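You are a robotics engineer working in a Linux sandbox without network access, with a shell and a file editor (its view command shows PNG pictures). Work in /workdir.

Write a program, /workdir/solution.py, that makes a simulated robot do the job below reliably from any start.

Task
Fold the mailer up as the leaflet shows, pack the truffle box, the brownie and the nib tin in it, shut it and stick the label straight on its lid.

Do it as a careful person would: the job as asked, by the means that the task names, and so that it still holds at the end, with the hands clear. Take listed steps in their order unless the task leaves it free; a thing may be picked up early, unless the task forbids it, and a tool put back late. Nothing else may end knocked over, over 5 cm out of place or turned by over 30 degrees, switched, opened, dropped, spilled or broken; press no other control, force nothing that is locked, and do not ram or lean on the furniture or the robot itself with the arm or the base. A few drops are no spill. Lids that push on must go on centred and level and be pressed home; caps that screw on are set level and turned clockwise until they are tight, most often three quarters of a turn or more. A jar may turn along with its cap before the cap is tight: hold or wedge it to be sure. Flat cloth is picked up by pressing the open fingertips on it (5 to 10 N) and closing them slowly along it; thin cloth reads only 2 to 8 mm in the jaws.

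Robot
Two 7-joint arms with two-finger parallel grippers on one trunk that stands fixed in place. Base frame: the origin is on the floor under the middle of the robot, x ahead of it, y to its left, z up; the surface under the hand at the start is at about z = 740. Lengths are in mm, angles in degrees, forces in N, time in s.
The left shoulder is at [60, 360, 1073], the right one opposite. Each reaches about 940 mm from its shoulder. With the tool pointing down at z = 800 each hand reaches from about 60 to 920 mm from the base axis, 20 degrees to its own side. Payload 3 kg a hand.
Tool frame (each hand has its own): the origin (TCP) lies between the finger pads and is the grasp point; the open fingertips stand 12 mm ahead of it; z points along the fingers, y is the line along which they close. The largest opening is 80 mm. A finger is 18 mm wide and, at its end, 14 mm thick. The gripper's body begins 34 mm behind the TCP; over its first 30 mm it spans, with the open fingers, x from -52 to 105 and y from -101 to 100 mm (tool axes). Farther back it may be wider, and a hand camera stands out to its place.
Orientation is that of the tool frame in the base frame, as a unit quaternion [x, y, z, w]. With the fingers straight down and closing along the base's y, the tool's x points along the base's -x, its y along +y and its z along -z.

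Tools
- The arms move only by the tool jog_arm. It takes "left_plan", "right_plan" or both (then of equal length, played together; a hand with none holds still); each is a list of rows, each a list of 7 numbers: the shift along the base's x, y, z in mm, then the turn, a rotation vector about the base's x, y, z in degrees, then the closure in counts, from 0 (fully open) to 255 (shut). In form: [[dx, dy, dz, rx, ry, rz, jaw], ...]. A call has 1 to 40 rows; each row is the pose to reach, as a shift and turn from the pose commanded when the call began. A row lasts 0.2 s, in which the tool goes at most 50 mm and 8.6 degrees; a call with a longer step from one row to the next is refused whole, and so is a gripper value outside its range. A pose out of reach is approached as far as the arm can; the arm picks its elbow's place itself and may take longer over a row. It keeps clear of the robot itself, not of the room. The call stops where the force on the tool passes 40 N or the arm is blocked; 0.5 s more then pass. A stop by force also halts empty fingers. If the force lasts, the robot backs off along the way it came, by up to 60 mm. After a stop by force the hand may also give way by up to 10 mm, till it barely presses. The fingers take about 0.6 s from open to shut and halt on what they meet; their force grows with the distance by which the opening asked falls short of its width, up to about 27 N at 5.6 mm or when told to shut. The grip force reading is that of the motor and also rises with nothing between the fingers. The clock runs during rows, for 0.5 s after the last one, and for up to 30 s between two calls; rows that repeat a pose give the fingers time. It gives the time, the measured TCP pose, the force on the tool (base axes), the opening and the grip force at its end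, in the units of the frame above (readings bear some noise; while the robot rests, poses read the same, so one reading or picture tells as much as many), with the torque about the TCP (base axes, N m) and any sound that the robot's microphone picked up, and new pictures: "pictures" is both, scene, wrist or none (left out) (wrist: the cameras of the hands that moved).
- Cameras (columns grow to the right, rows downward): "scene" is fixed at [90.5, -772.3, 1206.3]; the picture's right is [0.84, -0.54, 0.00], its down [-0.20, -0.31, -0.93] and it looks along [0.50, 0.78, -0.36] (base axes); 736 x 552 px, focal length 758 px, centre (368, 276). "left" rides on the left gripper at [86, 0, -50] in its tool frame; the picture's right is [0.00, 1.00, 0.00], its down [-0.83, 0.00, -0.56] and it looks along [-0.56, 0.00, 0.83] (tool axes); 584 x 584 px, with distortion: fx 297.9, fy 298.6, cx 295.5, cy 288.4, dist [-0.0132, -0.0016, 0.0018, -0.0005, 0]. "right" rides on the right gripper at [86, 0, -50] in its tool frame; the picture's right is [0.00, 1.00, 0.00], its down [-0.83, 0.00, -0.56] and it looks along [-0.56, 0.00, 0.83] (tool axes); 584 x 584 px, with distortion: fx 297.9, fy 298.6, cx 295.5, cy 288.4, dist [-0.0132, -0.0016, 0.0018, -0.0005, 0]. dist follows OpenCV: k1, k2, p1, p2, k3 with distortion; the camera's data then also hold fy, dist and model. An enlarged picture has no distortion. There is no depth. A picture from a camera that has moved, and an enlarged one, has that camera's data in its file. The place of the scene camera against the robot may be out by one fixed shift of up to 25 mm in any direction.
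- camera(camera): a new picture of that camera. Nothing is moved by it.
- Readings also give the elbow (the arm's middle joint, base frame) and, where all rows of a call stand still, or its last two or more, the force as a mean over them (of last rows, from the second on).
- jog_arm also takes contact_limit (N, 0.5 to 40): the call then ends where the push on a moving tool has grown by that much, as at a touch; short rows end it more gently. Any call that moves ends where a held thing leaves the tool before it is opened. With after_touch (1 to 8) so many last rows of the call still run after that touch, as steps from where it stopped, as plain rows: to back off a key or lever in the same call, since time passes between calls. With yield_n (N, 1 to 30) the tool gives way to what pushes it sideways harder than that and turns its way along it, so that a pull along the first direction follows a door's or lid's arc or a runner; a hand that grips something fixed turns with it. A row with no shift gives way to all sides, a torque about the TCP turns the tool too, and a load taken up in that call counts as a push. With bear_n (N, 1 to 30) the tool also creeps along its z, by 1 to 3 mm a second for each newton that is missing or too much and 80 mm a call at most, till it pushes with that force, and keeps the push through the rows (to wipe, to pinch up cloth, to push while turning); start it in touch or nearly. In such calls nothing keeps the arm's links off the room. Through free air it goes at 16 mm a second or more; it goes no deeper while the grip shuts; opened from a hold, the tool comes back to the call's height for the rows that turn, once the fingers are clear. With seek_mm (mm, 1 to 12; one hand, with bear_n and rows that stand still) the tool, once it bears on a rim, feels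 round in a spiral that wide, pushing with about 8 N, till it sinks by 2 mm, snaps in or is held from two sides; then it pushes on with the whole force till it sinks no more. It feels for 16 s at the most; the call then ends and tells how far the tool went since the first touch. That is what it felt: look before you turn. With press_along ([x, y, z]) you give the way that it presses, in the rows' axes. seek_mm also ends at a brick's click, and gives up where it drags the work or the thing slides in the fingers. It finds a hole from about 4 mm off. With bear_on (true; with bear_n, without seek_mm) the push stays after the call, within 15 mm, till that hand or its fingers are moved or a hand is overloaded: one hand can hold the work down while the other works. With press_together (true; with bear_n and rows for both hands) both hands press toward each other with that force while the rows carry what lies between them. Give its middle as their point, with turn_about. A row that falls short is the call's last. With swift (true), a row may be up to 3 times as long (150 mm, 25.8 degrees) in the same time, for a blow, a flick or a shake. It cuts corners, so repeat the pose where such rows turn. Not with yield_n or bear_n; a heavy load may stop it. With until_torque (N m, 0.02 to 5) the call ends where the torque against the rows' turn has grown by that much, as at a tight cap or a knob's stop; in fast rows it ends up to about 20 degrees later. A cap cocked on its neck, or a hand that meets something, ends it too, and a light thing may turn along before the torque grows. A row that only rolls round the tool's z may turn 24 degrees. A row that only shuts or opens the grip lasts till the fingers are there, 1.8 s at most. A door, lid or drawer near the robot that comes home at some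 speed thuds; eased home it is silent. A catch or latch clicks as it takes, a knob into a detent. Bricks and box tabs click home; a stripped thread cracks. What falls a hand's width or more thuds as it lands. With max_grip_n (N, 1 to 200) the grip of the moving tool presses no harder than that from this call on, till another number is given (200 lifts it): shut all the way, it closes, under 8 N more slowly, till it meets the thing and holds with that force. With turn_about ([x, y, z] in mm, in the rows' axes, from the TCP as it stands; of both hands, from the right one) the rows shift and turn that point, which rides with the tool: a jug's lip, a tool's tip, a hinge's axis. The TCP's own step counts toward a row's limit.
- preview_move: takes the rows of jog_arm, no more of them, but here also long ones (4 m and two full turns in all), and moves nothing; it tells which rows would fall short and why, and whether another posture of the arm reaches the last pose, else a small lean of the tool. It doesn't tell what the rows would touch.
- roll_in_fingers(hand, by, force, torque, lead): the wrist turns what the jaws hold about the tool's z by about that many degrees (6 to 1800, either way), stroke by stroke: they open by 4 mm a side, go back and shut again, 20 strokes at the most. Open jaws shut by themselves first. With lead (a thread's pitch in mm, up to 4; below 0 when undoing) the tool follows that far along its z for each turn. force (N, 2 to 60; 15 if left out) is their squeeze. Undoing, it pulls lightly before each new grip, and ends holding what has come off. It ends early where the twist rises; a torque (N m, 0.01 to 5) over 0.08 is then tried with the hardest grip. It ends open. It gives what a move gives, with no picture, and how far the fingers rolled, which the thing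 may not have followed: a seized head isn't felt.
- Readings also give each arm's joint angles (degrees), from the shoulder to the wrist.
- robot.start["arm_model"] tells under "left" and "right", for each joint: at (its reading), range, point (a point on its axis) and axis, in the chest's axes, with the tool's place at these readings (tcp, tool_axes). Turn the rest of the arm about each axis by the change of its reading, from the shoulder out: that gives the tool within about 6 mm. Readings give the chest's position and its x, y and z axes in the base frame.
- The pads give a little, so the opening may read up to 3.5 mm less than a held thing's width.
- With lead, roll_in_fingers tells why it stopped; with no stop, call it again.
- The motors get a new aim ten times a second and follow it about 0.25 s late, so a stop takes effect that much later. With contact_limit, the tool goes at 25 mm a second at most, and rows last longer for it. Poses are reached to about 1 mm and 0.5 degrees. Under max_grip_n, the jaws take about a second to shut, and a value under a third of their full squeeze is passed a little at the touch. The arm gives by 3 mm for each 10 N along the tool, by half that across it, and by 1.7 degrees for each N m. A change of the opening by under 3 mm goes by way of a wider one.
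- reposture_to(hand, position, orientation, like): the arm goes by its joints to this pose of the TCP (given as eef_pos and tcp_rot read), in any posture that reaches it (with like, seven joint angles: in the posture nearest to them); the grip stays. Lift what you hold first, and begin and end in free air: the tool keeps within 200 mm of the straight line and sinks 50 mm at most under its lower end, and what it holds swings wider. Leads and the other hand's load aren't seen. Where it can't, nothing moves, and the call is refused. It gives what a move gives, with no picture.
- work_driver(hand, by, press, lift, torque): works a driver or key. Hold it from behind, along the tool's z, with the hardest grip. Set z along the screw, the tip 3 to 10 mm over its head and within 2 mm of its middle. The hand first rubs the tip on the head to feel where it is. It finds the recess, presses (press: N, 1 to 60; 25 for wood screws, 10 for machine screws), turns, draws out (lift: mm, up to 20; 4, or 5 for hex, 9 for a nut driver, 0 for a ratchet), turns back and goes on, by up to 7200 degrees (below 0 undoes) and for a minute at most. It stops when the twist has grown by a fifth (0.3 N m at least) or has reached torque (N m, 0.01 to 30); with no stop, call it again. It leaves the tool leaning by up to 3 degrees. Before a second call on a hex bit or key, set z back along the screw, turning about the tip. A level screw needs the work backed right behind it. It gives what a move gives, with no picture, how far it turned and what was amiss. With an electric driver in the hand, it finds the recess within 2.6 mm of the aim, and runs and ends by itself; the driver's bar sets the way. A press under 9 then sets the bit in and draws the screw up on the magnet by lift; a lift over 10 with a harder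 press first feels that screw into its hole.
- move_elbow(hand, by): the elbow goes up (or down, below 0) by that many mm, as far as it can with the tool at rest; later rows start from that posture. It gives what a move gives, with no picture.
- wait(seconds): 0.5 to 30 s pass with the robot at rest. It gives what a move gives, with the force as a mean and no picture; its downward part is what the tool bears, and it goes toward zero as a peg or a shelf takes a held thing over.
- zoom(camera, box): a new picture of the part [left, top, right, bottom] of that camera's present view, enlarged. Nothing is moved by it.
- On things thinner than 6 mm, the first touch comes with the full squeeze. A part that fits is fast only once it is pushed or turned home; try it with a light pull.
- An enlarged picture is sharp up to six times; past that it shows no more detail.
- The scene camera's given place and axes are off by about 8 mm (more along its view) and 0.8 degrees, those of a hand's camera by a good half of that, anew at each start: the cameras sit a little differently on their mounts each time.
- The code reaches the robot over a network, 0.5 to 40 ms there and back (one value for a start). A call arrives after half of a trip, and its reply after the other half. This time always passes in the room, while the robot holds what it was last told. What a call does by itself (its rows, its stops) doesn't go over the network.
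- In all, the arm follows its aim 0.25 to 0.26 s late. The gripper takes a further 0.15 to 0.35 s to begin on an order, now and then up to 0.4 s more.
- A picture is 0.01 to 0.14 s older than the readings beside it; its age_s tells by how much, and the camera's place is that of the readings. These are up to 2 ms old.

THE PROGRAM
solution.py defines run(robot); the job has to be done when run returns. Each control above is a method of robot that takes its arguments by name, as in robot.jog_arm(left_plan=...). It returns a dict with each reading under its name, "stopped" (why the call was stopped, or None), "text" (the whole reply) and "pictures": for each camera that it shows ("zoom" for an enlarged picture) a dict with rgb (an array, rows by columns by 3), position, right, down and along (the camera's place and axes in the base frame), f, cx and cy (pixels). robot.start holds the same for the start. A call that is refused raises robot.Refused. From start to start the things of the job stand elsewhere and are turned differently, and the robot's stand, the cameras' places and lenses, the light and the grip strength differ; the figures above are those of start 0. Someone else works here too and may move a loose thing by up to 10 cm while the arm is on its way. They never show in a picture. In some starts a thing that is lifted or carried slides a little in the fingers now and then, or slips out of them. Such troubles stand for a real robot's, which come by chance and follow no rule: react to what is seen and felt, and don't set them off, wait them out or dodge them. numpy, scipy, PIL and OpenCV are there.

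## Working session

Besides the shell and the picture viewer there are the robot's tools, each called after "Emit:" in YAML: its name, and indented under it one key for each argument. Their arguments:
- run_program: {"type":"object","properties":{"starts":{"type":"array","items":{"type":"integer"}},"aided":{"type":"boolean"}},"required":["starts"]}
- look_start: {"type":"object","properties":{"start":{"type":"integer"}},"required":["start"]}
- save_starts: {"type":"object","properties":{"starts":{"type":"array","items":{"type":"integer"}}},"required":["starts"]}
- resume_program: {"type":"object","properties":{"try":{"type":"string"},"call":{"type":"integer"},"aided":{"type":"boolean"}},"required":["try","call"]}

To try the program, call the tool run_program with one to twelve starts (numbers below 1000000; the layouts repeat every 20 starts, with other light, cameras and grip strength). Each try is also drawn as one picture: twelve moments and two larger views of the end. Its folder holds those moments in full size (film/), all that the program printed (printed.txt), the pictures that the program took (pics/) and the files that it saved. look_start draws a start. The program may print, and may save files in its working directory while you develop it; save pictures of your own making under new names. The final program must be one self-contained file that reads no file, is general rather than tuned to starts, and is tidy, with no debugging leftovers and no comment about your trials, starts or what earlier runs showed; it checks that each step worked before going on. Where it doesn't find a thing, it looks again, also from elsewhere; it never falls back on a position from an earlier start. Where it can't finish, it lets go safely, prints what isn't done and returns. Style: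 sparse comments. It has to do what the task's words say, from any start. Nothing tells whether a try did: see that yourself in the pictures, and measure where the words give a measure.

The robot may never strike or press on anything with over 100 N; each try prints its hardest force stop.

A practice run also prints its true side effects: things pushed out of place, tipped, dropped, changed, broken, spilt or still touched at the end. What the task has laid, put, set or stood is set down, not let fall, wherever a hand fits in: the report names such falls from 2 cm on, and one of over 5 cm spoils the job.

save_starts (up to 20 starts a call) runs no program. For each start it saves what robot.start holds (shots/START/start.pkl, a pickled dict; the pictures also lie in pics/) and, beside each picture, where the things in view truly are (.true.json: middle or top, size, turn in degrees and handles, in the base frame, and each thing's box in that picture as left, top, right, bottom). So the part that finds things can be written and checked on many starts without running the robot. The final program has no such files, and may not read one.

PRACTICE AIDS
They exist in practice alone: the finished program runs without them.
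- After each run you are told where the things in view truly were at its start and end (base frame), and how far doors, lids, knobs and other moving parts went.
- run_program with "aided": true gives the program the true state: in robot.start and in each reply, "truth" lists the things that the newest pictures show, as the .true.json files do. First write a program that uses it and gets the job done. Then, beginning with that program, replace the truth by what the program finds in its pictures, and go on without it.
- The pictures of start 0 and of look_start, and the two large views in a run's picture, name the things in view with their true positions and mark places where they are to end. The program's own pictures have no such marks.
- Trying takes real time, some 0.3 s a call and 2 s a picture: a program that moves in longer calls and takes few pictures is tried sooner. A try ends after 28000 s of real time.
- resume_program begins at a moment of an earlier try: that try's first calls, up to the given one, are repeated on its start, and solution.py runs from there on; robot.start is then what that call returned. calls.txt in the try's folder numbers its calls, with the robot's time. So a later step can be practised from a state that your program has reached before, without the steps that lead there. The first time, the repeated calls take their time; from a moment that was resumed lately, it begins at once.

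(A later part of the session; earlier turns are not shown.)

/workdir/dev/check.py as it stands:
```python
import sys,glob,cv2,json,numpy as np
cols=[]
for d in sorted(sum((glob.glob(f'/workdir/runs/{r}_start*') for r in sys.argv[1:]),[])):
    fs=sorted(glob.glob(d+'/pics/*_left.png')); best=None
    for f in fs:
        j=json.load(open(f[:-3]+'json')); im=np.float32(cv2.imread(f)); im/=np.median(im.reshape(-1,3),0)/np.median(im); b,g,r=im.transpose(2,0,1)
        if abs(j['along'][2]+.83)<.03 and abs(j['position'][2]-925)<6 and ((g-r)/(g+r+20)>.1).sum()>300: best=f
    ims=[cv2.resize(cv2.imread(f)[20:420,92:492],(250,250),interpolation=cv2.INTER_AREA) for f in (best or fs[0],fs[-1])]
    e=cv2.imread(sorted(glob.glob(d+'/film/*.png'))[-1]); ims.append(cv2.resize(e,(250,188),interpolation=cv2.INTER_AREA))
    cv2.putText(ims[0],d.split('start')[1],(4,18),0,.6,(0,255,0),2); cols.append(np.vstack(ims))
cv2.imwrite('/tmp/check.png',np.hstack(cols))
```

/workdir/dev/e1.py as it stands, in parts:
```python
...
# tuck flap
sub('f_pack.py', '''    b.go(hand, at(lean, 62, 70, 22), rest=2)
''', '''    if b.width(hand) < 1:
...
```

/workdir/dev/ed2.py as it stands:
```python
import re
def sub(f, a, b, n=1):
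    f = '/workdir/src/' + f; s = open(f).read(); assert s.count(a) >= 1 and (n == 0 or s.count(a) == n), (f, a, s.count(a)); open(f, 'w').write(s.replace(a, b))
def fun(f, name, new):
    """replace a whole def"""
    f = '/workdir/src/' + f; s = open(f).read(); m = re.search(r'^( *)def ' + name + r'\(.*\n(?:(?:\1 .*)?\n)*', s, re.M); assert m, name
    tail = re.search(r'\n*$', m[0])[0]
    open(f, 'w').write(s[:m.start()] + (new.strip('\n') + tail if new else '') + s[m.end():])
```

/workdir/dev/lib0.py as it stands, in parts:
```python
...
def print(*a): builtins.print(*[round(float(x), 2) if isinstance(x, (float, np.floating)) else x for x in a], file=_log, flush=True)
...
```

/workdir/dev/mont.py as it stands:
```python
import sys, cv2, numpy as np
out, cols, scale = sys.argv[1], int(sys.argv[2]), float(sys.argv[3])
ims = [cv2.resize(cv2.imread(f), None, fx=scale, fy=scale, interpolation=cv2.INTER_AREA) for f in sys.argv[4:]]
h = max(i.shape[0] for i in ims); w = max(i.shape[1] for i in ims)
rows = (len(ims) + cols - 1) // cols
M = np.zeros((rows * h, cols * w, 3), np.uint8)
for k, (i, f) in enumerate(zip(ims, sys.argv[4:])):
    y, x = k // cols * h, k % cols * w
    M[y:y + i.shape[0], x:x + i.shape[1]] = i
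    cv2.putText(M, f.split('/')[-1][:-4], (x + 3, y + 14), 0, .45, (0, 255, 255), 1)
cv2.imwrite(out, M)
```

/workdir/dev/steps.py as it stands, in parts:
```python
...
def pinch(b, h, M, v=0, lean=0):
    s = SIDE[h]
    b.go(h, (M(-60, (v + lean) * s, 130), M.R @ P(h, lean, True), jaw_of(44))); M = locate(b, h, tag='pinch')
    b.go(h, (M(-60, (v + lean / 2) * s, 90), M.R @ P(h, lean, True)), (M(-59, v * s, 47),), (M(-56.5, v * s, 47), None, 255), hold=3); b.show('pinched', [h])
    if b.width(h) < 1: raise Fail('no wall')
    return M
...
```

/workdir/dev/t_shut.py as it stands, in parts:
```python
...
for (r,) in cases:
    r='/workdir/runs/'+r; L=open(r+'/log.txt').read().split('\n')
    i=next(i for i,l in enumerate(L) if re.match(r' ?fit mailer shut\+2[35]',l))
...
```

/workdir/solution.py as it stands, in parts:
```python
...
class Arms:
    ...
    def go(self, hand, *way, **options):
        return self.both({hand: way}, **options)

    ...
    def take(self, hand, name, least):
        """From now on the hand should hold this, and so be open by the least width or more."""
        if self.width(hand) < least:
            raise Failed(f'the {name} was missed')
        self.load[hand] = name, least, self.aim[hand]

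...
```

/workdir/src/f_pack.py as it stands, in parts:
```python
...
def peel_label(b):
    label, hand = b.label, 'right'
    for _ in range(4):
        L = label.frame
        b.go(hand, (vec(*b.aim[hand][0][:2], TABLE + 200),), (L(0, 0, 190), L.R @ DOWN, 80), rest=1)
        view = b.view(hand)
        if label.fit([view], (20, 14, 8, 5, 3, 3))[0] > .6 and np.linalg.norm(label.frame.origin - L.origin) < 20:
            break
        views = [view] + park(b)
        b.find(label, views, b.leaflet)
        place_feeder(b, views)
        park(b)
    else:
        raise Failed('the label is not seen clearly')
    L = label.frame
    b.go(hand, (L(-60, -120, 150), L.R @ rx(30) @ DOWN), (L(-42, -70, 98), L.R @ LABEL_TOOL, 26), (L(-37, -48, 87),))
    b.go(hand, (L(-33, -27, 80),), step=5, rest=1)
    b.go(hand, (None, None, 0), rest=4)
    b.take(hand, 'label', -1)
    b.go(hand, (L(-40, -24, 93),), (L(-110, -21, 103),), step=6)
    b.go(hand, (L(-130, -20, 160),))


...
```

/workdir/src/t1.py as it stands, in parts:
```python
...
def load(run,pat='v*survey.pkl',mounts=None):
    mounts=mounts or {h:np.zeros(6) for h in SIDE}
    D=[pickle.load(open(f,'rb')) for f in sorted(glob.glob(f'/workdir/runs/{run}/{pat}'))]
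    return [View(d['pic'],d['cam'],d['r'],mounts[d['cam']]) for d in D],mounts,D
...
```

View /tmp/check.png

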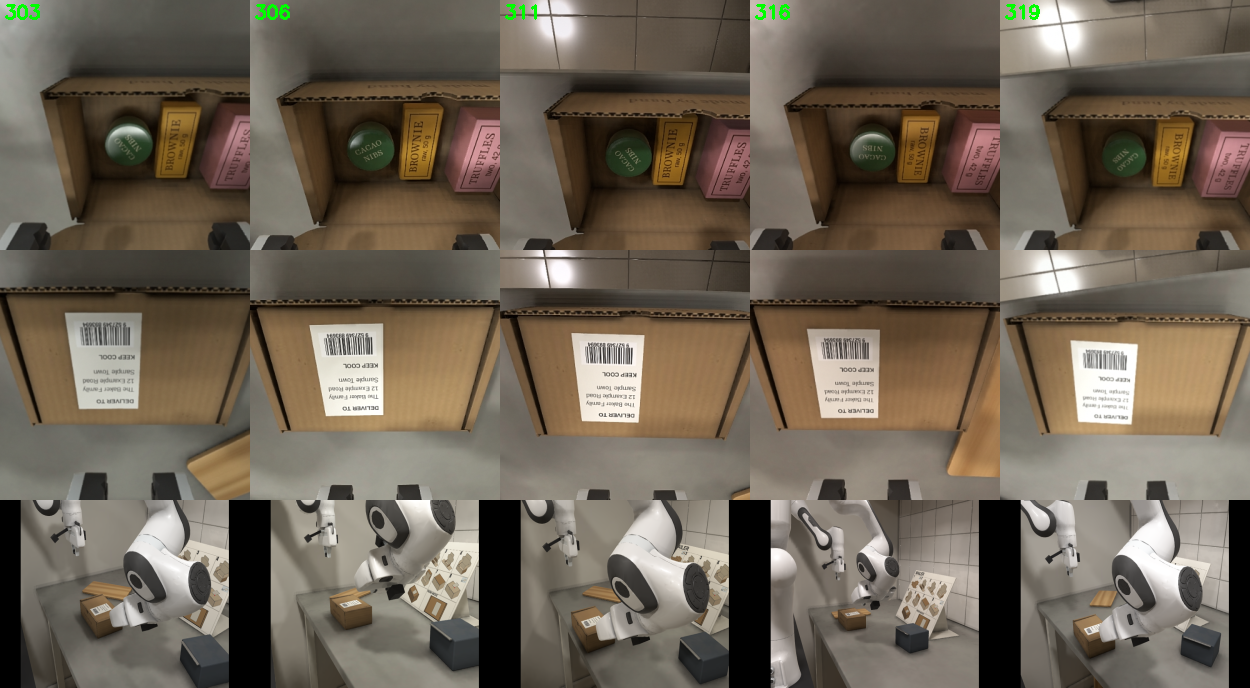

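Emit:
run_program:
  starts: [322,324,327,328,332,337,338]
  aided: false

```text
start 322: the program ran to its end; ended at 637 s after 397 calls; force stops 1, the hardest at 40 N; side effects: none; picture: runs/066_start322/film.png
truly, at the start (base frame, mm): mailer middle [388.0, -58.0, 741.0], turned -68.0 degrees; truffle box middle [657.0, 183.0, 770.0], turned 89.0 degrees; mailer inside top [391.0, -56.0, 743.0], turned -68.0 degrees; brownie middle [659.0, 268.0, 761.0], turned 92.0 degrees; nib tin middle [660.0, 350.0, 763.0], turned 179.0 degrees; label middle [568.0, -399.0, 815.0], turned -88.0 degrees; mailer right back ear middle [512.0, -136.0, 741.0], turned to 0.0 degrees (shut 90.0, open 0.0); mailer right lid wing middle [589.0, -93.0, 741.0], turned to 0.0 degrees (shut 90.0, open 0.0); mailer right wall top middle [450.0, -208.0, 741.0], turned to 0.0 degrees (shut 90.0, open 0.0); mailer right outer wall middle [437.0, -177.0, 741.0], turned to -0.0 degrees (shut 90.0, open 0.0); mailer right inner wall middle [462.0, -239.0, 741.0], turned to 0.0 degrees (shut 90.0, open 0.0); mailer back wall middle [468.0, -24.0, 741.0], turned to -0.0 degrees (shut 90.0, open 0.0); mailer lid middle [547.0, 8.0, 741.0], turned to -0.0 degrees (shut 90.0, open 0.0); small beech board middle [659.0, 268.0, 746.0], turned 179.0 degrees; mailer right front ear middle [354.0, -201.0, 741.0], turned to -0.0 degrees (shut 90.0, open 0.0); mailer leaflet middle [848.0, -146.0, 873.0], turned -100.0 degrees
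truly, at the end (base frame, mm): mailer middle [475.0, 14.0, 741.0], turned -91.0 degrees; label middle [472.0, -8.0, 802.0], turned -92.0 degrees; mailer left wall top middle [477.0, 109.0, 802.0], turned to 90.7 degrees (shut 90.0, open 0.0); mailer right wall top middle [473.0, -81.0, 803.0], turned to 88.5 degrees (shut 90.0, open 0.0); mailer right outer wall middle [473.0, -85.0, 772.0], turned to 89.5 degrees (shut 90.0, open 0.0); mailer left outer wall middle [477.0, 112.0, 772.0], turned to 89.5 degrees (shut 90.0, open 0.0); mailer right inner wall middle [473.0, -77.0, 773.0], turned to 90.9 degrees (shut 90.0, open 0.0); mailer right front ear middle [441.0, -81.0, 771.0], turned to 89.5 degrees (shut 90.0, open 0.0); mailer left front ear middle [445.0, 110.0, 771.0], turned to 89.5 degrees (shut 90.0, open 0.0); mailer left lid wing middle [477.0, 100.0, 778.0], turned to 92.2 degrees (shut 90.0, open 0.0); mailer right lid wing middle [474.0, -72.0, 778.0], turned to 93.1 degrees (shut 90.0, open 0.0); mailer left inner wall middle [477.0, 105.0, 772.0], turned to 88.7 degrees (shut 90.0, open 0.0); label feeder middle [611.0, -397.0, 777.0], turned -88.0 degrees; mailer lid middle [475.0, 14.0, 800.0], turned to 91.2 degrees (shut 90.0, open 0.0); small beech board middle [659.0, 268.0, 746.0], turned 179.0 degrees; mailer front wall middle [418.0, 15.0, 772.0], turned to 89.0 degrees (shut 90.0, open 0.0)
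truly, parts that move: mailer right back ear turns from 90 (shut) to 0 (open) degrees: 0 at the start, -28.6 to 172 on the way, 89.5 at the end; mailer right lid wing turns from 90 (shut) to 0 (open) degrees: 0 at the start, -6.7 to 172 on the way, 93.1 at the end; mailer right wall top turns from 90 (shut) to 0 (open) degrees: 0 at the start, 0 to 97.8 on the way, 88.5 at the end; mailer right outer wall turns from 90 (shut) to 0 (open) degrees: -0 at the start, -0 to 90.5 on the way, 89.5 at the end; mailer right inner wall turns from 90 (shut) to 0 (open) degrees: 0 at the start, 0 to 110.9 on the way, 90.9 at the end; mailer back wall turns from 90 (shut) to 0 (open) degrees: -0 at the start, -0 to 148.5 on the way, 91.2 at the end; mailer lid turns from 90 (shut) to 0 (open) degrees: -0 at the start, -4.2 to 91.2 on the way, 91.2 at the end; mailer right front ear turns from 90 (shut) to 0 (open) degrees: -0 at the start, -5.2 to 172 on the way, 89.5 at the end
Done.

start 324: the program ran to its end; ended at 667 s after 409 calls; force stops 0; side effects: none; picture: runs/066_start324/film.png
truly, at the start (base frame, mm): mailer middle [585.0, -106.0, 741.0], turned 34.0 degrees; truffle box middle [623.0, 248.0, 770.0], turned 138.0 degrees; mailer inside top [583.0, -103.0, 743.0], turned 34.0 degrees; brownie middle [561.0, 305.0, 761.0], turned 141.0 degrees; nib tin middle [500.0, 360.0, 763.0], turned -132.0 degrees; label middle [617.0, -384.0, 815.0], turned -89.0 degrees; mailer left outer wall middle [478.0, -178.0, 741.0], turned to -0.0 degrees (shut 90.0, open 0.0); mailer left front ear middle [533.0, -244.0, 741.0], turned to -0.0 degrees (shut 90.0, open 0.0); mailer left wall top middle [450.0, -197.0, 741.0], turned to 0.0 degrees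 (shut 90.0, open 0.0); mailer left inner wall middle [422.0, -215.0, 741.0], turned to 0.0 degrees (shut 90.0, open 0.0); mailer front wall middle [634.0, -178.0, 741.0], turned to 0.0 degrees (shut 90.0, open 0.0); mailer left back ear middle [438.0, -102.0, 741.0], turned to 0.0 degrees (shut 90.0, open 0.0); mailer tuck flap middle [444.0, 105.0, 741.0], turned to -0.0 degrees (shut 90.0, open 0.0); mailer back wall middle [537.0, -34.0, 741.0], turned to -0.0 degrees (shut 90.0, open 0.0); small beech board middle [561.0, 305.0, 746.0], turned -132.0 degrees; mailer right lid wing middle [580.0, 98.0, 741.0], turned to 0.0 degrees (shut 90.0, open 0.0)
truly, at the end (base frame, mm): mailer middle [473.0, 25.0, 741.0], turned -91.0 degrees; label middle [470.0, 3.0, 802.0], turned -92.0 degrees; mailer left wall top middle [476.0, 120.0, 803.0], turned to 88.3 degrees (shut 90.0, open 0.0); mailer right wall top middle [471.0, -70.0, 802.0], turned to 90.7 degrees (shut 90.0, open 0.0); mailer right outer wall middle [471.0, -73.0, 772.0], turned to 89.5 degrees (shut 90.0, open 0.0); mailer left outer wall middle [476.0, 124.0, 772.0], turned to 89.5 degrees (shut 90.0, open 0.0); mailer right front ear middle [439.0, -69.0, 771.0], turned to 89.5 degrees (shut 90.0, open 0.0); mailer left front ear middle [443.0, 121.0, 771.0], turned to 89.5 degrees (shut 90.0, open 0.0); mailer right inner wall middle [471.0, -66.0, 772.0], turned to 88.6 degrees (shut 90.0, open 0.0); mailer left lid wing middle [476.0, 111.0, 778.0], turned to 93.7 degrees (shut 90.0, open 0.0); mailer left inner wall middle [476.0, 117.0, 773.0], turned to 91.0 degrees (shut 90.0, open 0.0); mailer right lid wing middle [472.0, -60.0, 778.0], turned to 93.4 degrees (shut 90.0, open 0.0);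 small beech board middle [561.0, 305.0, 746.0], turned -132.0 degrees; label feeder middle [660.0, -383.0, 777.0], turned -89.0 degrees; mailer lid middle [474.0, 25.0, 800.0], turned to 91.3 degrees (shut 90.0, open 0.0); mailer front wall middle [416.0, 27.0, 772.0], turned to 88.0 degrees (shut 90.0, open 0.0)
truly, parts that move: mailer left outer wall turns from 90 (shut) to 0 (open) degrees: -0 at the start, -0 to 90.5 on the way, 89.5 at the end; mailer left front ear turns from 90 (shut) to 0 (open) degrees: -0 at the start, -4.9 to 172 on the way, 89.5 at the end; mailer left wall top turns from 90 (shut) to 0 (open) degrees: 0 at the start, -0.4 to 89.1 on the way, 88.3 at the end; mailer left inner wall turns from 90 (shut) to 0 (open) degrees: 0 at the start, 0 to 110.8 on the way, 91 at the end; mailer front wall turns from 90 (shut) to 0 (open) degrees: 0 at the start, 0 to 137.2 on the way, 88 at the end; mailer left back ear turns from 90 (shut) to 0 (open) degrees: 0 at the start, -31.7 to 172 on the way, 89.5 at the end; mailer tuck flap turns from 90 (shut) to 0 (open) degrees: -0 at the start, -0.6 to 115.2 on the way, 88.2 at the end; mailer back wall turns from 90 (shut) to 0 (open) degrees: -0 at the start, -0.1 to 149.3 on the way, 91.1 at the end
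Done.

start 327: the program ran to its end; ended at 654 s after 390 calls; force stops 0; side effects: none; picture: runs/066_start327/film.png
truly, at the start (base frame, mm): mailer middle [569.0, -58.0, 741.0], turned -129.0 degrees; truffle box middle [595.0, 358.0, 770.0], turned -78.0 degrees; mailer inside top [572.0, -61.0, 743.0], turned -129.0 degrees; brownie middle [613.0, 275.0, 761.0], turned -75.0 degrees; nib tin middle [631.0, 195.0, 763.0], turned 12.0 degrees; label middle [603.0, -460.0, 815.0], turned -61.0 degrees; small beech board middle [613.0, 275.0, 746.0], turned 12.0 degrees; mailer right back ear middle [560.0, -206.0, 741.0], turned to 0.0 degrees (shut 90.0, open 0.0); mailer right lid wing middle [634.0, -253.0, 741.0], turned to 0.0 degrees (shut 90.0, open 0.0); mailer right outer wall middle [487.0, -159.0, 741.0], turned to -0.0 degrees (shut 90.0, open 0.0); mailer right wall top middle [466.0, -185.0, 741.0], turned to 0.0 degrees (shut 90.0, open 0.0); mailer right inner wall middle [445.0, -211.0, 741.0], turned to 0.0 degrees (shut 90.0, open 0.0); mailer back wall middle [636.0, -113.0, 741.0], turned to -0.0 degrees (shut 90.0, open 0.0); mailer lid middle [703.0, -167.0, 741.0], turned to -0.0 degrees (shut 90.0, open 0.0); mailer left front ear middle [577.0, 89.0, 741.0], turned to -0.0 degrees (shut 90.0, open 0.0); mailer right front ear middle [426.0, -98.0, 741.0], turned to -0.0 degrees (shut 90.0, open 0.0)
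truly, at the end (base frame, mm): mailer middle [476.0, 4.0, 741.0], turned -90.0 degrees; label middle [476.0, -21.0, 802.0], turned -93.0 degrees; mailer left wall top middle [477.0, 99.0, 803.0], turned to 89.3 degrees (shut 90.0, open 0.0); mailer right wall top middle [476.0, -91.0, 803.0], turned to 89.2 degrees (shut 90.0, open 0.0); mailer right outer wall middle [476.0, -94.0, 772.0], turned to 89.5 degrees (shut 90.0, open 0.0); mailer left outer wall middle [477.0, 103.0, 772.0], turned to 89.5 degrees (shut 90.0, open 0.0); mailer left front ear middle [445.0, 99.0, 771.0], turned to 89.5 degrees (shut 90.0, open 0.0); mailer left lid wing middle [478.0, 90.0, 778.0], turned to 93.6 degrees (shut 90.0, open 0.0); mailer right front ear middle [444.0, -91.0, 771.0], turned to 89.5 degrees (shut 90.0, open 0.0); mailer right inner wall middle [476.0, -87.0, 773.0], turned to 90.1 degrees (shut 90.0, open 0.0); mailer left inner wall middle [477.0, 95.0, 773.0], turned to 90.0 degrees (shut 90.0, open 0.0); mailer right lid wing middle [476.0, -82.0, 778.0], turned to 93.4 degrees (shut 90.0, open 0.0); small beech board middle [614.0, 275.0, 746.0], turned 13.0 degrees; label feeder middle [640.0, -439.0, 777.0], turned -61.0 degrees; mailer lid middle [477.0, 4.0, 800.0], turned to 91.2 degrees (shut 90.0, open 0.0); mailer front wall middle [419.0, 4.0, 772.0], turned to 88.9 degrees (shut 90.0, open 0.0)
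truly, parts that move: mailer right back ear turns from 90 (shut) to 0 (open) degrees: 0 at the start, -33.4 to 172 on the way, 89.5 at the end; mailer right lid wing turns from 90 (shut) to 0 (open) degrees: 0 at the start, -2.7 to 172 on the way, 93.4 at the end; mailer right outer wall turns from 90 (shut) to 0 (open) degrees: -0 at the start, -0 to 90.5 on the way, 89.5 at the end; mailer right wall top turns from 90 (shut) to 0 (open) degrees: 0 at the start, -0.1 to 97.9 on the way, 89.2 at the end; mailer right inner wall turns from 90 (shut) to 0 (open) degrees: 0 at the start, 0 to 109.7 on the way, 90.1 at the end; mailer back wall turns from 90 (shut) to 0 (open) degrees: -0 at the start, -0 to 149.7 on the way, 91.2 at the end; mailer lid turns from 90 (shut) to 0 (open) degrees: -0 at the start, -3.3 to 91.2 on the way, 91.2 at the end; mailer left front ear turns from 90 (shut) to 0 (open) degrees: -0 at the start, -5.1 to 172 on the way, 89.5 at the end
Trouble while trying to pack the nib tin: the nib tin slipped out of the fingers
Done.

start 328: the program ran to its end; ended at 650 s after 397 calls; force stops 0; side effects: none; picture: runs/066_start328/film.png
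truly, at the start (base frame, mm): mailer middle [466.0, 16.0, 741.0], turned -112.0 degrees; truffle box middle [739.0, 457.0, 770.0], turned -106.0 degrees; mailer inside top [470.0, 14.0, 743.0], turned -112.0 degrees; brownie middle [716.0, 375.0, 761.0], turned -103.0 degrees; nib tin middle [693.0, 297.0, 763.0], turned -16.0 degrees; label middle [598.0, -343.0, 815.0], turned -80.0 degrees; mailer right lid wing middle [586.0, -151.0, 741.0], turned to 0.0 degrees (shut 90.0, open 0.0); small beech board middle [716.0, 375.0, 746.0], turned -16.0 degrees; label feeder middle [640.0, -335.0, 777.0], turned -80.0 degrees; mailer tuck flap middle [702.0, -80.0, 741.0], turned to -0.0 degrees (shut 90.0, open 0.0); mailer lid middle [626.0, -49.0, 741.0], turned to -0.0 degrees (shut 90.0, open 0.0); mailer right back ear middle [501.0, -128.0, 741.0], turned to 0.0 degrees (shut 90.0, open 0.0); mailer left inner wall middle [540.0, 197.0, 741.0], turned to 0.0 degrees (shut 90.0, open 0.0); mailer back wall middle [547.0, -17.0, 741.0], turned to -0.0 degrees (shut 90.0, open 0.0); mailer left wall top middle [528.0, 167.0, 741.0], turned to 0.0 degrees (shut 90.0, open 0.0); mailer left lid wing middle [668.0, 52.0, 741.0], turned to 0.0 degrees (shut 90.0, open 0.0)
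truly, at the end (base frame, mm): mailer middle [476.0, 73.0, 741.0], turned -91.0 degrees; label middle [474.0, 51.0, 802.0], turned -93.0 degrees; mailer left wall top middle [477.0, 168.0, 803.0], turned to 89.0 degrees (shut 90.0, open 0.0); mailer right wall top middle [475.0, -22.0, 803.0], turned to 89.9 degrees (shut 90.0, open 0.0); mailer right outer wall middle [475.0, -26.0, 772.0], turned to 89.5 degrees (shut 90.0, open 0.0); mailer left outer wall middle [477.0, 171.0, 772.0], turned to 89.5 degrees (shut 90.0, open 0.0); mailer right front ear middle [443.0, -22.0, 771.0], turned to 89.5 degrees (shut 90.0, open 0.0); mailer right inner wall middle [475.0, -19.0, 773.0], turned to 89.4 degrees (shut 90.0, open 0.0); mailer right lid wing middle [476.0, -13.0, 778.0], turned to 91.9 degrees (shut 90.0, open 0.0); mailer left front ear middle [445.0, 168.0, 771.0], turned to 89.5 degrees (shut 90.0, open 0.0); mailer left lid wing middle [477.0, 158.0, 778.0], turned to 93.8 degrees (shut 90.0, open 0.0); mailer left inner wall middle [477.0, 164.0, 773.0], turned to 90.3 degrees (shut 90.0, open 0.0); label feeder middle [640.0, -335.0, 777.0], turned -80.0 degrees; mailer lid middle [476.0, 73.0, 800.0], turned to 91.3 degrees (shut 90.0, open 0.0); mailer front wall middle [419.0, 73.0, 772.0], turned to 88.7 degrees (shut 90.0, open 0.0); mailer tuck flap middle [422.0, 73.0, 771.0], turned to 88.3 degrees (shut 90.0, open 0.0)
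truly, parts that move: mailer right lid wing turns from 90 (shut) to 0 (open) degrees: 0 at the start, -7.3 to 172 on the way, 91.9 at the end; mailer tuck flap turns from 90 (shut) to 0 (open) degrees: -0 at the start, -0.1 to 115.4 on the way, 88.3 at the end; mailer lid turns from 90 (shut) to 0 (open) degrees: -0 at the start, -4.9 to 91.3 on the way, 91.3 at the end; mailer right back ear turns from 90 (shut) to 0 (open) degrees: 0 at the start, -31.6 to 172 on the way, 89.5 at the end; mailer left inner wall turns from 90 (shut) to 0 (open) degrees: 0 at the start, 0 to 109.9 on the way, 90.3 at the end; mailer back wall turns from 90 (shut) to 0 (open) degrees: -0 at the start, -0 to 149.2 on the way, 91.1 at the end; mailer left wall top turns from 90 (shut) to 0 (open) degrees: 0 at the start, -0.4 to 91.9 on the way, 89 at the end; mailer left lid wing turns from 90 (shut) to 0 (open) degrees: 0 at the start, 0 to 172 on the way, 93.8 at the end
Trouble while trying to pack the brownie: the brownie is not where it was
Done.

start 332: the program ran to its end; ended at 687 s after 439 calls; force stops 0; side effects: none; picture: runs/066_start332/film.png
truly, at the start (base frame, mm): mailer middle [420.0, -2.0, 741.0], turned -55.0 degrees; truffle box middle [535.0, 454.0, 770.0], turned -101.0 degrees; mailer inside top [423.0, 0.0, 743.0], turned -55.0 degrees; brownie middle [520.0, 371.0, 761.0], turned -98.0 degrees; nib tin middle [505.0, 290.0, 763.0], turned -11.0 degrees; label middle [553.0, -292.0, 815.0], turned -118.0 degrees; small beech board middle [520.0, 371.0, 746.0], turned -11.0 degrees; mailer right wall top middle [514.0, -135.0, 741.0], turned to 0.0 degrees (shut 90.0, open 0.0); mailer right inner wall middle [533.0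, -162.0, 741.0], turned to 0.0 degrees (shut 90.0, open 0.0); mailer right outer wall middle [494.0, -107.0, 741.0], turned to -0.0 degrees (shut 90.0, open 0.0); mailer left lid wing middle [498.0, 187.0, 741.0], turned to 0.0 degrees (shut 90.0, open 0.0); mailer right back ear middle [559.0, -50.0, 741.0], turned to 0.0 degrees (shut 90.0, open 0.0); mailer right front ear middle [419.0, -149.0, 741.0], turned to -0.0 degrees (shut 90.0, open 0.0); label feeder middle [592.0, -312.0, 777.0], turned -118.0 degrees; mailer right lid wing middle [624.0, 9.0, 741.0], turned to 0.0 degrees (shut 90.0, open 0.0); mailer left back ear middle [420.0, 145.0, 741.0], turned to 0.0 degrees (shut 90.0, open 0.0)
truly, at the end (base frame, mm): label middle [461.0, 104.0, 802.0], turned -90.0 degrees; mailer left wall top middle [463.0, 221.0, 802.0], turned to 90.6 degrees (shut 90.0, open 0.0); mailer right wall top middle [460.0, 30.0, 803.0], turned to 89.3 degrees (shut 90.0, open 0.0); mailer right outer wall middle [460.0, 27.0, 772.0], turned to 89.5 degrees (shut 90.0, open 0.0); small beech board middle [520.0, 371.0, 746.0], turned -11.0 degrees; mailer left outer wall middle [463.0, 224.0, 772.0], turned to 89.5 degrees (shut 90.0, open 0.0); mailer right front ear middle [428.0, 31.0, 771.0], turned to 89.5 degrees (shut 90.0, open 0.0); mailer right inner wall middle [460.0, 34.0, 773.0], turned to 90.0 degrees (shut 90.0, open 0.0); mailer left front ear middle [431.0, 221.0, 771.0], turned to 89.5 degrees (shut 90.0, open 0.0); mailer left lid wing middle [464.0, 211.0, 778.0], turned to 93.7 degrees (shut 90.0, open 0.0); mailer right lid wing middle [461.0, 40.0, 778.0], turned to 93.3 degrees (shut 90.0, open 0.0); mailer left inner wall middle [463.0, 217.0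, 772.0], turned to 88.7 degrees (shut 90.0, open 0.0); label feeder middle [592.0, -312.0, 777.0], turned -118.0 degrees; mailer lid middle [462.0, 125.0, 800.0], turned to 91.2 degrees (shut 90.0, open 0.0); mailer front wall middle [404.0, 127.0, 772.0], turned to 88.7 degrees (shut 90.0, open 0.0); mailer tuck flap middle [408.0, 126.0, 771.0], turned to 88.3 degrees (shut 90.0, open 0.0)
truly, parts that move: mailer right wall top turns from 90 (shut) to 0 (open) degrees: 0 at the start, 0 to 97.9 on the way, 89.3 at the end; mailer right inner wall turns from 90 (shut) to 0 (open) degrees: 0 at the start, -0.1 to 101.5 on the way, 90 at the end; mailer right outer wall turns from 90 (shut) to 0 (open) degrees: -0 at the start, -0 to 90.5 on the way, 89.5 at the end; mailer left lid wing turns from 90 (shut) to 0 (open) degrees: 0 at the start, 0 to 172 on the way, 93.7 at the end; mailer right back ear turns from 90 (shut) to 0 (open) degrees: 0 at the start, -30.3 to 172 on the way, 89.5 at the end; mailer right front ear turns from 90 (shut) to 0 (open) degrees: -0 at the start, -5.4 to 172 on the way, 89.5 at the end; mailer right lid wing turns from 90 (shut) to 0 (open) degrees: 0 at the start, -2.9 to 172 on the way, 93.3 at the end; mailer left back ear turns from 90 (shut) to 0 (open) degrees: 0 at the start, -30.3 to 172 on the way, 89.6 at the end
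Trouble while trying to pack the brownie: the brownie is not where it was
Done.

start 337: the program ran to its end; ended at 655 s after 396 calls; force stops 0; side effects: none; picture: runs/066_start337/film.png
truly, at the start (base frame, mm): mailer middle [441.0, 19.0, 741.0], turned -70.0 degrees; truffle box middle [678.0, 409.0, 770.0], turned -166.0 degrees; mailer inside top [445.0, 20.0, 743.0], turned -70.0 degrees; brownie middle [596.0, 388.0, 761.0], turned -163.0 degrees; nib tin middle [516.0, 368.0, 763.0], turned -76.0 degrees; label middle [562.0, -321.0, 815.0], turned -119.0 degrees; mailer right back ear middle [563.0, -64.0, 741.0], turned to 0.0 degrees (shut 90.0, open 0.0); mailer right lid wing middle [641.0, -24.0, 741.0], turned to 0.0 degrees (shut 90.0, open 0.0); mailer right outer wall middle [486.0, -102.0, 741.0], turned to -0.0 degrees (shut 90.0, open 0.0); mailer back wall middle [523.0, 49.0, 741.0], turned to -0.0 degrees (shut 90.0, open 0.0); mailer right wall top middle [497.0, -134.0, 741.0], turned to 0.0 degrees (shut 90.0, open 0.0); mailer left inner wall middle [373.0, 203.0, 741.0], turned to 0.0 degrees (shut 90.0, open 0.0); mailer lid middle [603.0, 78.0, 741.0], turned to -0.0 degrees (shut 90.0, open 0.0); mailer right inner wall middle [509.0, -165.0, 741.0], turned to 0.0 degrees (shut 90.0, open 0.0); mailer left wall top middle [385.0, 172.0, 741.0], turned to 0.0 degrees (shut 90.0, open 0.0); small beech board middle [596.0, 388.0, 746.0], turned -76.0 degrees
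truly, at the end (base frame, mm): label middle [439.0, 56.0, 802.0], turned -98.0 degrees; mailer right wall top middle [431.0, -14.0, 803.0], turned to 88.5 degrees (shut 90.0, open 0.0); mailer left wall top middle [459.0, 174.0, 803.0], turned to 89.3 degrees (shut 90.0, open 0.0); mailer right outer wall middle [430.0, -18.0, 772.0], turned to 89.5 degrees (shut 90.0, open 0.0); mailer right inner wall middle [431.0, -11.0, 773.0], turned to 90.8 degrees (shut 90.0, open 0.0); mailer right lid wing middle [433.0, -5.0, 778.0], turned to 93.4 degrees (shut 90.0, open 0.0); mailer left outer wall middle [459.0, 177.0, 772.0], turned to 89.6 degrees (shut 90.0, open 0.0); mailer left front ear middle [427.0, 179.0, 771.0], turned to 89.7 degrees (shut 90.0, open 0.0); mailer right front ear middle [399.0, -10.0, 771.0], turned to 89.6 degrees (shut 90.0, open 0.0); mailer left lid wing middle [458.0, 164.0, 778.0], turned to 94.8 degrees (shut 90.0, open 0.0); mailer left inner wall middle [458.0, 170.0, 773.0], turned to 90.1 degrees (shut 90.0, open 0.0); label feeder middle [600.0, -342.0, 777.0], turned -119.0 degrees; small beech board middle [596.0, 388.0, 746.0], turned -76.0 degrees; mailer lid middle [445.0, 80.0, 800.0], turned to 91.2 degrees (shut 90.0, open 0.0); mailer front wall middle [388.0, 88.0, 772.0], turned to 88.3 degrees (shut 90.0, open 0.0); mailer tuck flap middle [392.0, 88.0, 771.0], turned to 88.3 degrees (shut 90.0, open 0.0)
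truly, parts that move: mailer right back ear turns from 90 (shut) to 0 (open) degrees: 0 at the start, -32 to 172 on the way, 89.5 at the end; mailer right lid wing turns from 90 (shut) to 0 (open) degrees: 0 at the start, -1.5 to 172 on the way, 93.4 at the end; mailer right outer wall turns from 90 (shut) to 0 (open) degrees: -0 at the start, -0 to 90.5 on the way, 89.5 at the end; mailer back wall turns from 90 (shut) to 0 (open) degrees: -0 at the start, -0 to 149.3 on the way, 91.2 at the end; mailer right wall top turns from 90 (shut) to 0 (open) degrees: 0 at the start, 0 to 98.1 on the way, 88.5 at the end; mailer left inner wall turns from 90 (shut) to 0 (open) degrees: 0 at the start, 0 to 109.6 on the way, 90.1 at the end; mailer lid turns from 90 (shut) to 0 (open) degrees: -0 at the start, -2.2 to 91.3 on the way, 91.2 at the end; mailer right inner wall turns from 90 (shut) to 0 (open) degrees: 0 at the start, 0 to 109.2 on the way, 90.8 at the end
Trouble while trying to pack the truffle box: the truffle box is not where it was
Done.

start 338: the program ran to its end; ended at 665 s after 413 calls; force stops 2, the hardest at 40 N; side effects: none; picture: runs/066_start338/film.png
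truly, at the start (base frame, mm): mailer middle [458.0, 41.0, 741.0], turned -80.0 degrees; truffle box middle [732.0, 464.0, 770.0], turned -151.0 degrees; mailer inside top [462.0, 42.0, 743.0], turned -80.0 degrees; brownie middle [658.0, 422.0, 761.0], turned -148.0 degrees; nib tin middle [586.0, 382.0, 763.0], turned -61.0 degrees; label middle [666.0, -279.0, 815.0], turned -103.0 degrees; mailer right lid wing middle [647.0, -36.0, 741.0], turned to 0.0 degrees (shut 90.0, open 0.0); mailer right back ear middle [563.0, -62.0, 741.0], turned to 0.0 degrees (shut 90.0, open 0.0); mailer lid middle [627.0, 72.0, 741.0], turned to -0.0 degrees (shut 90.0, open 0.0); mailer tuck flap middle [708.0, 86.0, 741.0], turned to -0.0 degrees (shut 90.0, open 0.0); mailer leaflet middle [919.0, 52.0, 873.0], turned -94.0 degrees; mailer back wall middle [543.0, 57.0, 741.0], turned to -0.0 degrees (shut 90.0, open 0.0); label feeder middle [708.0, -289.0, 777.0], turned -103.0 degrees; mailer right outer wall middle [480.0, -86.0, 741.0], turned to -0.0 degrees (shut 90.0, open 0.0); mailer right wall top middle [486.0, -119.0, 741.0], turned to 0.0 degrees (shut 90.0, open 0.0); mailer right inner wall middle [492.0, -152.0, 741.0], turned to 0.0 degrees (shut 90.0, open 0.0)
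truly, at the end (base frame, mm): mailer middle [460.0, 60.0, 741.0], turned -91.0 degrees; label middle [459.0, 37.0, 802.0], turned -92.0 degrees; mailer left wall top middle [462.0, 155.0, 803.0], turned to 88.7 degrees (shut 90.0, open 0.0); mailer right wall top middle [458.0, -35.0, 803.0], turned to 89.0 degrees (shut 90.0, open 0.0); mailer right outer wall middle [458.0, -38.0, 772.0], turned to 89.5 degrees (shut 90.0, open 0.0); mailer right front ear middle [426.0, -34.0, 771.0], turned to 89.5 degrees (shut 90.0, open 0.0); mailer right inner wall middle [458.0, -31.0, 773.0], turned to 90.3 degrees (shut 90.0, open 0.0); mailer left outer wall middle [462.0, 159.0, 772.0], turned to 89.5 degrees (shut 90.0, open 0.0); mailer right lid wing middle [459.0, -26.0, 778.0], turned to 93.1 degrees (shut 90.0, open 0.0); mailer left front ear middle [430.0, 156.0, 771.0], turned to 89.5 degrees (shut 90.0, open 0.0); mailer left lid wing middle [463.0, 146.0, 778.0], turned to 93.4 degrees (shut 90.0, open 0.0); mailer left inner wall middle [462.0, 152.0, 773.0], turned to 90.6 degrees (shut 90.0, open 0.0); mailer lid middle [460.0, 60.0, 800.0], turned to 91.3 degrees (shut 90.0, open 0.0); label feeder middle [708.0, -289.0, 777.0], turned -103.0 degrees; mailer front wall middle [403.0, 61.0, 772.0], turned to 88.9 degrees (shut 90.0, open 0.0); mailer tuck flap middle [406.0, 61.0, 771.0], turned to 88.2 degrees (shut 90.0, open 0.0)
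truly, parts that move: mailer right lid wing turns from 90 (shut) to 0 (open) degrees: 0 at the start, -4 to 172 on the way, 93.1 at the end; mailer right back ear turns from 90 (shut) to 0 (open) degrees: 0 at the start, -34.1 to 172 on the way, 89.5 at the end; mailer lid turns from 90 (shut) to 0 (open) degrees: -0 at the start, -2.4 to 91.3 on the way, 91.3 at the end; mailer tuck flap turns from 90 (shut) to 0 (open) degrees: -0 at the start, -1 to 115.9 on the way, 88.2 at the end; mailer back wall turns from 90 (shut) to 0 (open) degrees: -0 at the start, -0 to 149.9 on the way, 91.1 at the end; mailer right outer wall turns from 90 (shut) to 0 (open) degrees: -0 at the start, -0 to 90.5 on the way, 89.5 at the end; mailer right wall top turns from 90 (shut) to 0 (open) degrees: 0 at the start, 0 to 97.6 on the way, 89 at the end; mailer right inner wall turns from 90 (shut) to 0 (open) degrees: 0 at the start, 0 to 109.9 on the way, 90.3 at the end
Trouble while trying to stick the label on: stopped in row 2 (right hand): the force on the tool passed its limit at 40 N (the readings are from after the stop); the commanded pose is now the measured one
Done.
```

```bash
cd /workdir; python3 dev/check.py 066; tail -75 runs/066_start338/calls.txt | awk '{printf "%s:%s:%s ", $1,$2,substr($4,1,3)}'; echo; ls runs/066_start338/pics/*.png | tail -22 | xargs -n1 basename | tr '\n' ' '; echo;  tail -55 runs/066_start337/calls.txt | awk '{printf "%s:%s:%s ", $1,$2,substr($4,1,3)}'
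```

```text
339:531.6:jog 340:533.5:jog 341:542.0:jog 342:543.3:jog 343:547.8:jog 344:549.3:jog 345:550.9:jog 346:552.2:jog 347:553.5:jog 348:555.2:jog 349:556.3:jog 350:557.6:jog 351:559.1:jog 352:560.2:jog 353:561.7:jog 354:563.0:jog 355:566.5:wai 356:568.3:jog 357:570.4:jog 358:572.1:jog 359:572.1:cam 360:572.1:cam 361:577.0:jog 362:577.0:cam 363:579.8:jog 364:581.5:jog 365:582.7:jog 366:584.6:jog 367:585.4:jog 368:587.5:jog 369:589.8:jog 370:590.5:jog 371:592.6:jog 372:596.3:jog 373:596.3:cam 374:596.4:cam 375:601.5:jog 376:601.5:cam 377:604.3:jog 378:606.0:jog 379:607.9:jog 380:611.4:jog 381:612.5:jog 382:620.2:jog 383:620.2:cam 384:623.8:jog 385:624.8:mov 386:624.8:cam 387:624.9:cam 388:626.8:jog 389:630.3:jog 390:631.8:jog 391:633.6:jog 392:635.1:jog 393:637.4:jog 394:641.5:jog 395:642.8:jog 396:647.7:jog 397:647.7:cam 398:647.7:cam 399:647.9:cam 400:647.9:cam 401:649.3:jog 402:651.0:jog 403:651.7:jog 404:652.9:jog 405:654.5:jog 406:655.3:jog 407:656.4:jog 408:658.1:jog 409:658.8:jog 410:659.9:jog 411:661.6:jog 412:662.3:jog 413:664.6:jog 
335_left.png 336_right.png 339_right.png 343_right.png 349_left.png 350_right.png 355_left.png 369_right.png 377_right.png 405_left.png 406_right.png 408_right.png 420_left.png 421_right.png 423_right.png 431_left.png 434_left.png 435_left.png 446_left.png 447_right.png 448_left.png 449_right.png 
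342:566.1:jog 343:567.5:jog 344:568.8:jog 345:569.9:jog 346:571.0:jog 347:572.4:jog 348:573.9:jog 349:575.0:jog 350:576.5:jog 351:577.9:jog 352:581.4:wai 353:583.1:jog 354:585.0:jog 355:586.8:jog 356:586.8:cam 357:586.8:cam 358:592.0:jog 359:592.1:cam 360:594.8:jog 361:596.1:mov 362:597.8:jog 363:599.7:jog 364:603.2:jog 365:604.2:jog 366:612.3:jog 367:612.3:cam 368:615.3:jog 369:615.4:cam 370:615.5:cam 371:617.2:jog 372:620.7:jog 373:622.3:jog 374:624.0:jog 375:625.5:jog 376:627.8:jog 377:631.8:jog 378:633.1:jog 379:638.0:jog 380:638.0:cam 381:638.1:cam 382:638.2:cam 383:638.3:cam 384:639.8:jog 385:641.5:jog 386:642.2:jog 387:643.3:jog 388:645.0:jog 389:645.8:jog 390:646.9:jog 391:648.6:jog 392:649.3:jog 393:650.5:jog 394:652.2:jog 395:652.9:jog 396:655.2:jog 
```

View /tmp/check.png

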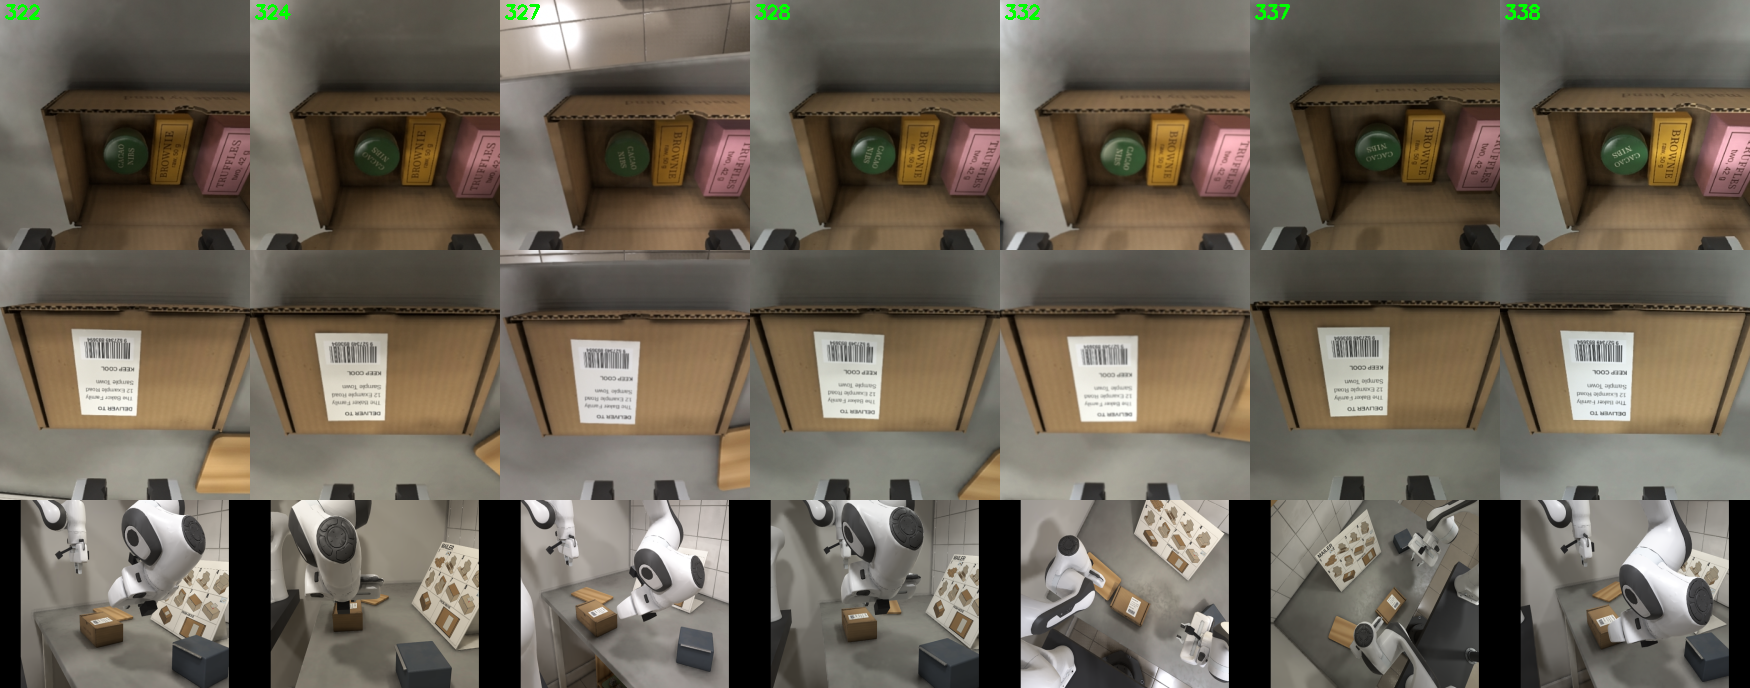

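```bash
cd /workdir; grep -H "\] peel_label.*F=" runs/0[56]*/log.txt | sed 's/runs\///; s/\/log.txt//' | cut -c1-130 | head -30; grep -l "peel_label" runs/0[56]*/log.txt | wc -l; grep -H "peel_label.*feede" runs/0[56]*/log.txt | cut -c1-150 | head -5
```

```text
050_start139:[311] peel_label+17 rF=[-5 1 19] w=0.6 label[711 -359 822 14 0]
050_start140:[373] peel_label+17 rF=[-4 0 17] w=2.8 label[545 -389 819 -28 0]
052_start153:[402] peel_label+17 rF=[-6 3 25] label[525 -389 822 15 0]
052_start156:[339] peel_label+17 rF=[-5 3 19] label[597 -338 822 3 0]
056_start184:[354] peel_label+17 rF=[-8 -1 21] w=0.7 label[617 -383 822 1 0]
056_start189:[377] peel_label+17 rF=[-3 0 16] w=3.3 label[517 -382 820 15 0]
057_start207:[485] peel_label+17 rF=[-5 3 18] w=1.2 label[602 -459 822 29 0]
057_start210:[466] peel_label+17 rF=[-5 2 19] w=0.8 label[520 -302 822 32 0]
059_start223:[375] peel_label+17 rF=[-7 1 22] w=0.8 label[607 -348 821 -18 0]
059_start226:[362] peel_label+17 rF=[-6 2 21] label[600 -326 822 -14 0]
059_start228:[339] peel_label+17 rF=[-4 0 17] w=1.2 label[598 -341 821 10 0]
060_start231:[340] peel_label+17 rF=[-4 0 19] label[766 -348 822 -12 3]
060_start235:[337] peel_label+17 rF=[-3 1 23] label[558 -289 822 -26 0]
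060_start237:[412] peel_label+17 rF=[-4 2 21] label[564 -322 821 -31 1]
060_start238:[337] peel_label+17 rF=[-3 1 20] label[667 -279 822 -14 0]
061_start241:[375] peel_label+17 rF=[-4 2 21] w=1.9 label[501 -351 821 20 0]
061_start245:[388] peel_label+17 rF=[-2 2 14] w=3.5 label[540 -391 819 -5 0]
061_start252:[343] peel_label+17 rF=[-2 2 20] label[554 -292 822 -28 0]
062_start262:[395] peel_label+17 rF=[-2 2 23] label[568 -399 822 2 0]
062_start269:[389] peel_label+17 rF=[-6 2 24] label[517 -381 821 15 0]
062_start274:[426] peel_label+17 rF=[-5 2 23] w=0.9 label[514 -373 821 23 0]
064_start1:[340] peel_label+17 rF=[-4 0 14] w=2.4 label[501 -351 820 20 0]
064_start105:[340] peel_label+17 rF=[-4 0 14] w=3.4 label[540 -391 819 -5 0]
064_start260:[395] peel_label+17 rF=[-5 2 22] label[546 -389 821 -30 0]
064_start9:[373] peel_label+17 rF=[-4 4 19] label[517 -381 822 15 0]
25
```

```bash
cd /workdir; python3 dev/mont.py /tmp/m.png 2 0.8 runs/066_start338/pics/408_right.png runs/066_start338/pics/423_right.png; python3 - <<'E'
import json
for n in (408,423):
    j=json.load(open(f'/workdir/runs/066_start338/pics/{n}_right.json')); print({k:j[k] for k in ('position','along','right')})
E
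```

```text
{'position': [581.6, -256.2, 979.8], 'along': [0.549, -0.1366, -0.8246], 'right': [0.2407, 0.9706, -0.0005]}
{'position': [582.7, -257.1, 979.9], 'along': [0.55, -0.1365, -0.8239], 'right': [0.2338, 0.9723, -0.0051]}
```

View /tmp/m.png

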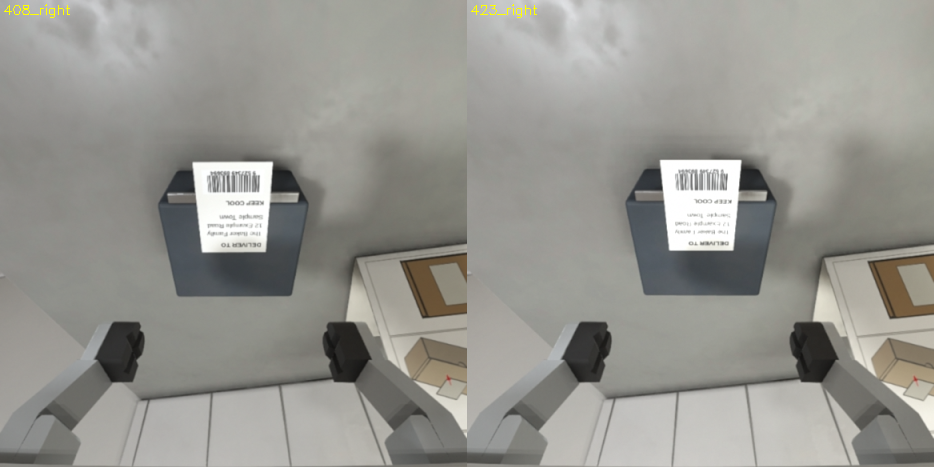

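```bash
cd /workdir/dev; cp -r ../src ../src_066; python3 - <<'E'
from ed2 import *
sub('f_pack.py', '''    b.go(hand, (None, None, 0), rest=4)
    b.take(hand, 'label', -1)
''', '''    b.go(hand, *[(None, None, width) for width in (14, 10.5, 7, 3.5, 0)], rest=4)
    b.take(hand, 'label', -1)
''')
E
timeout 250 python3 mock2.py 14 | tail -2; cd ..; ./mk final; python3 -c "import solution"; diff solution.py dev/final_065.py; cp solution.py dev/final_067.py
```

```text
Done.
 290 calls 578 s 3 lifts
1766c1766
<     b.go(hand, *[(None, None, width) for width in (14, 10.5, 7, 3.5, 0)], rest=4)
---
>     b.go(hand, (None, None, 0), rest=4)
```

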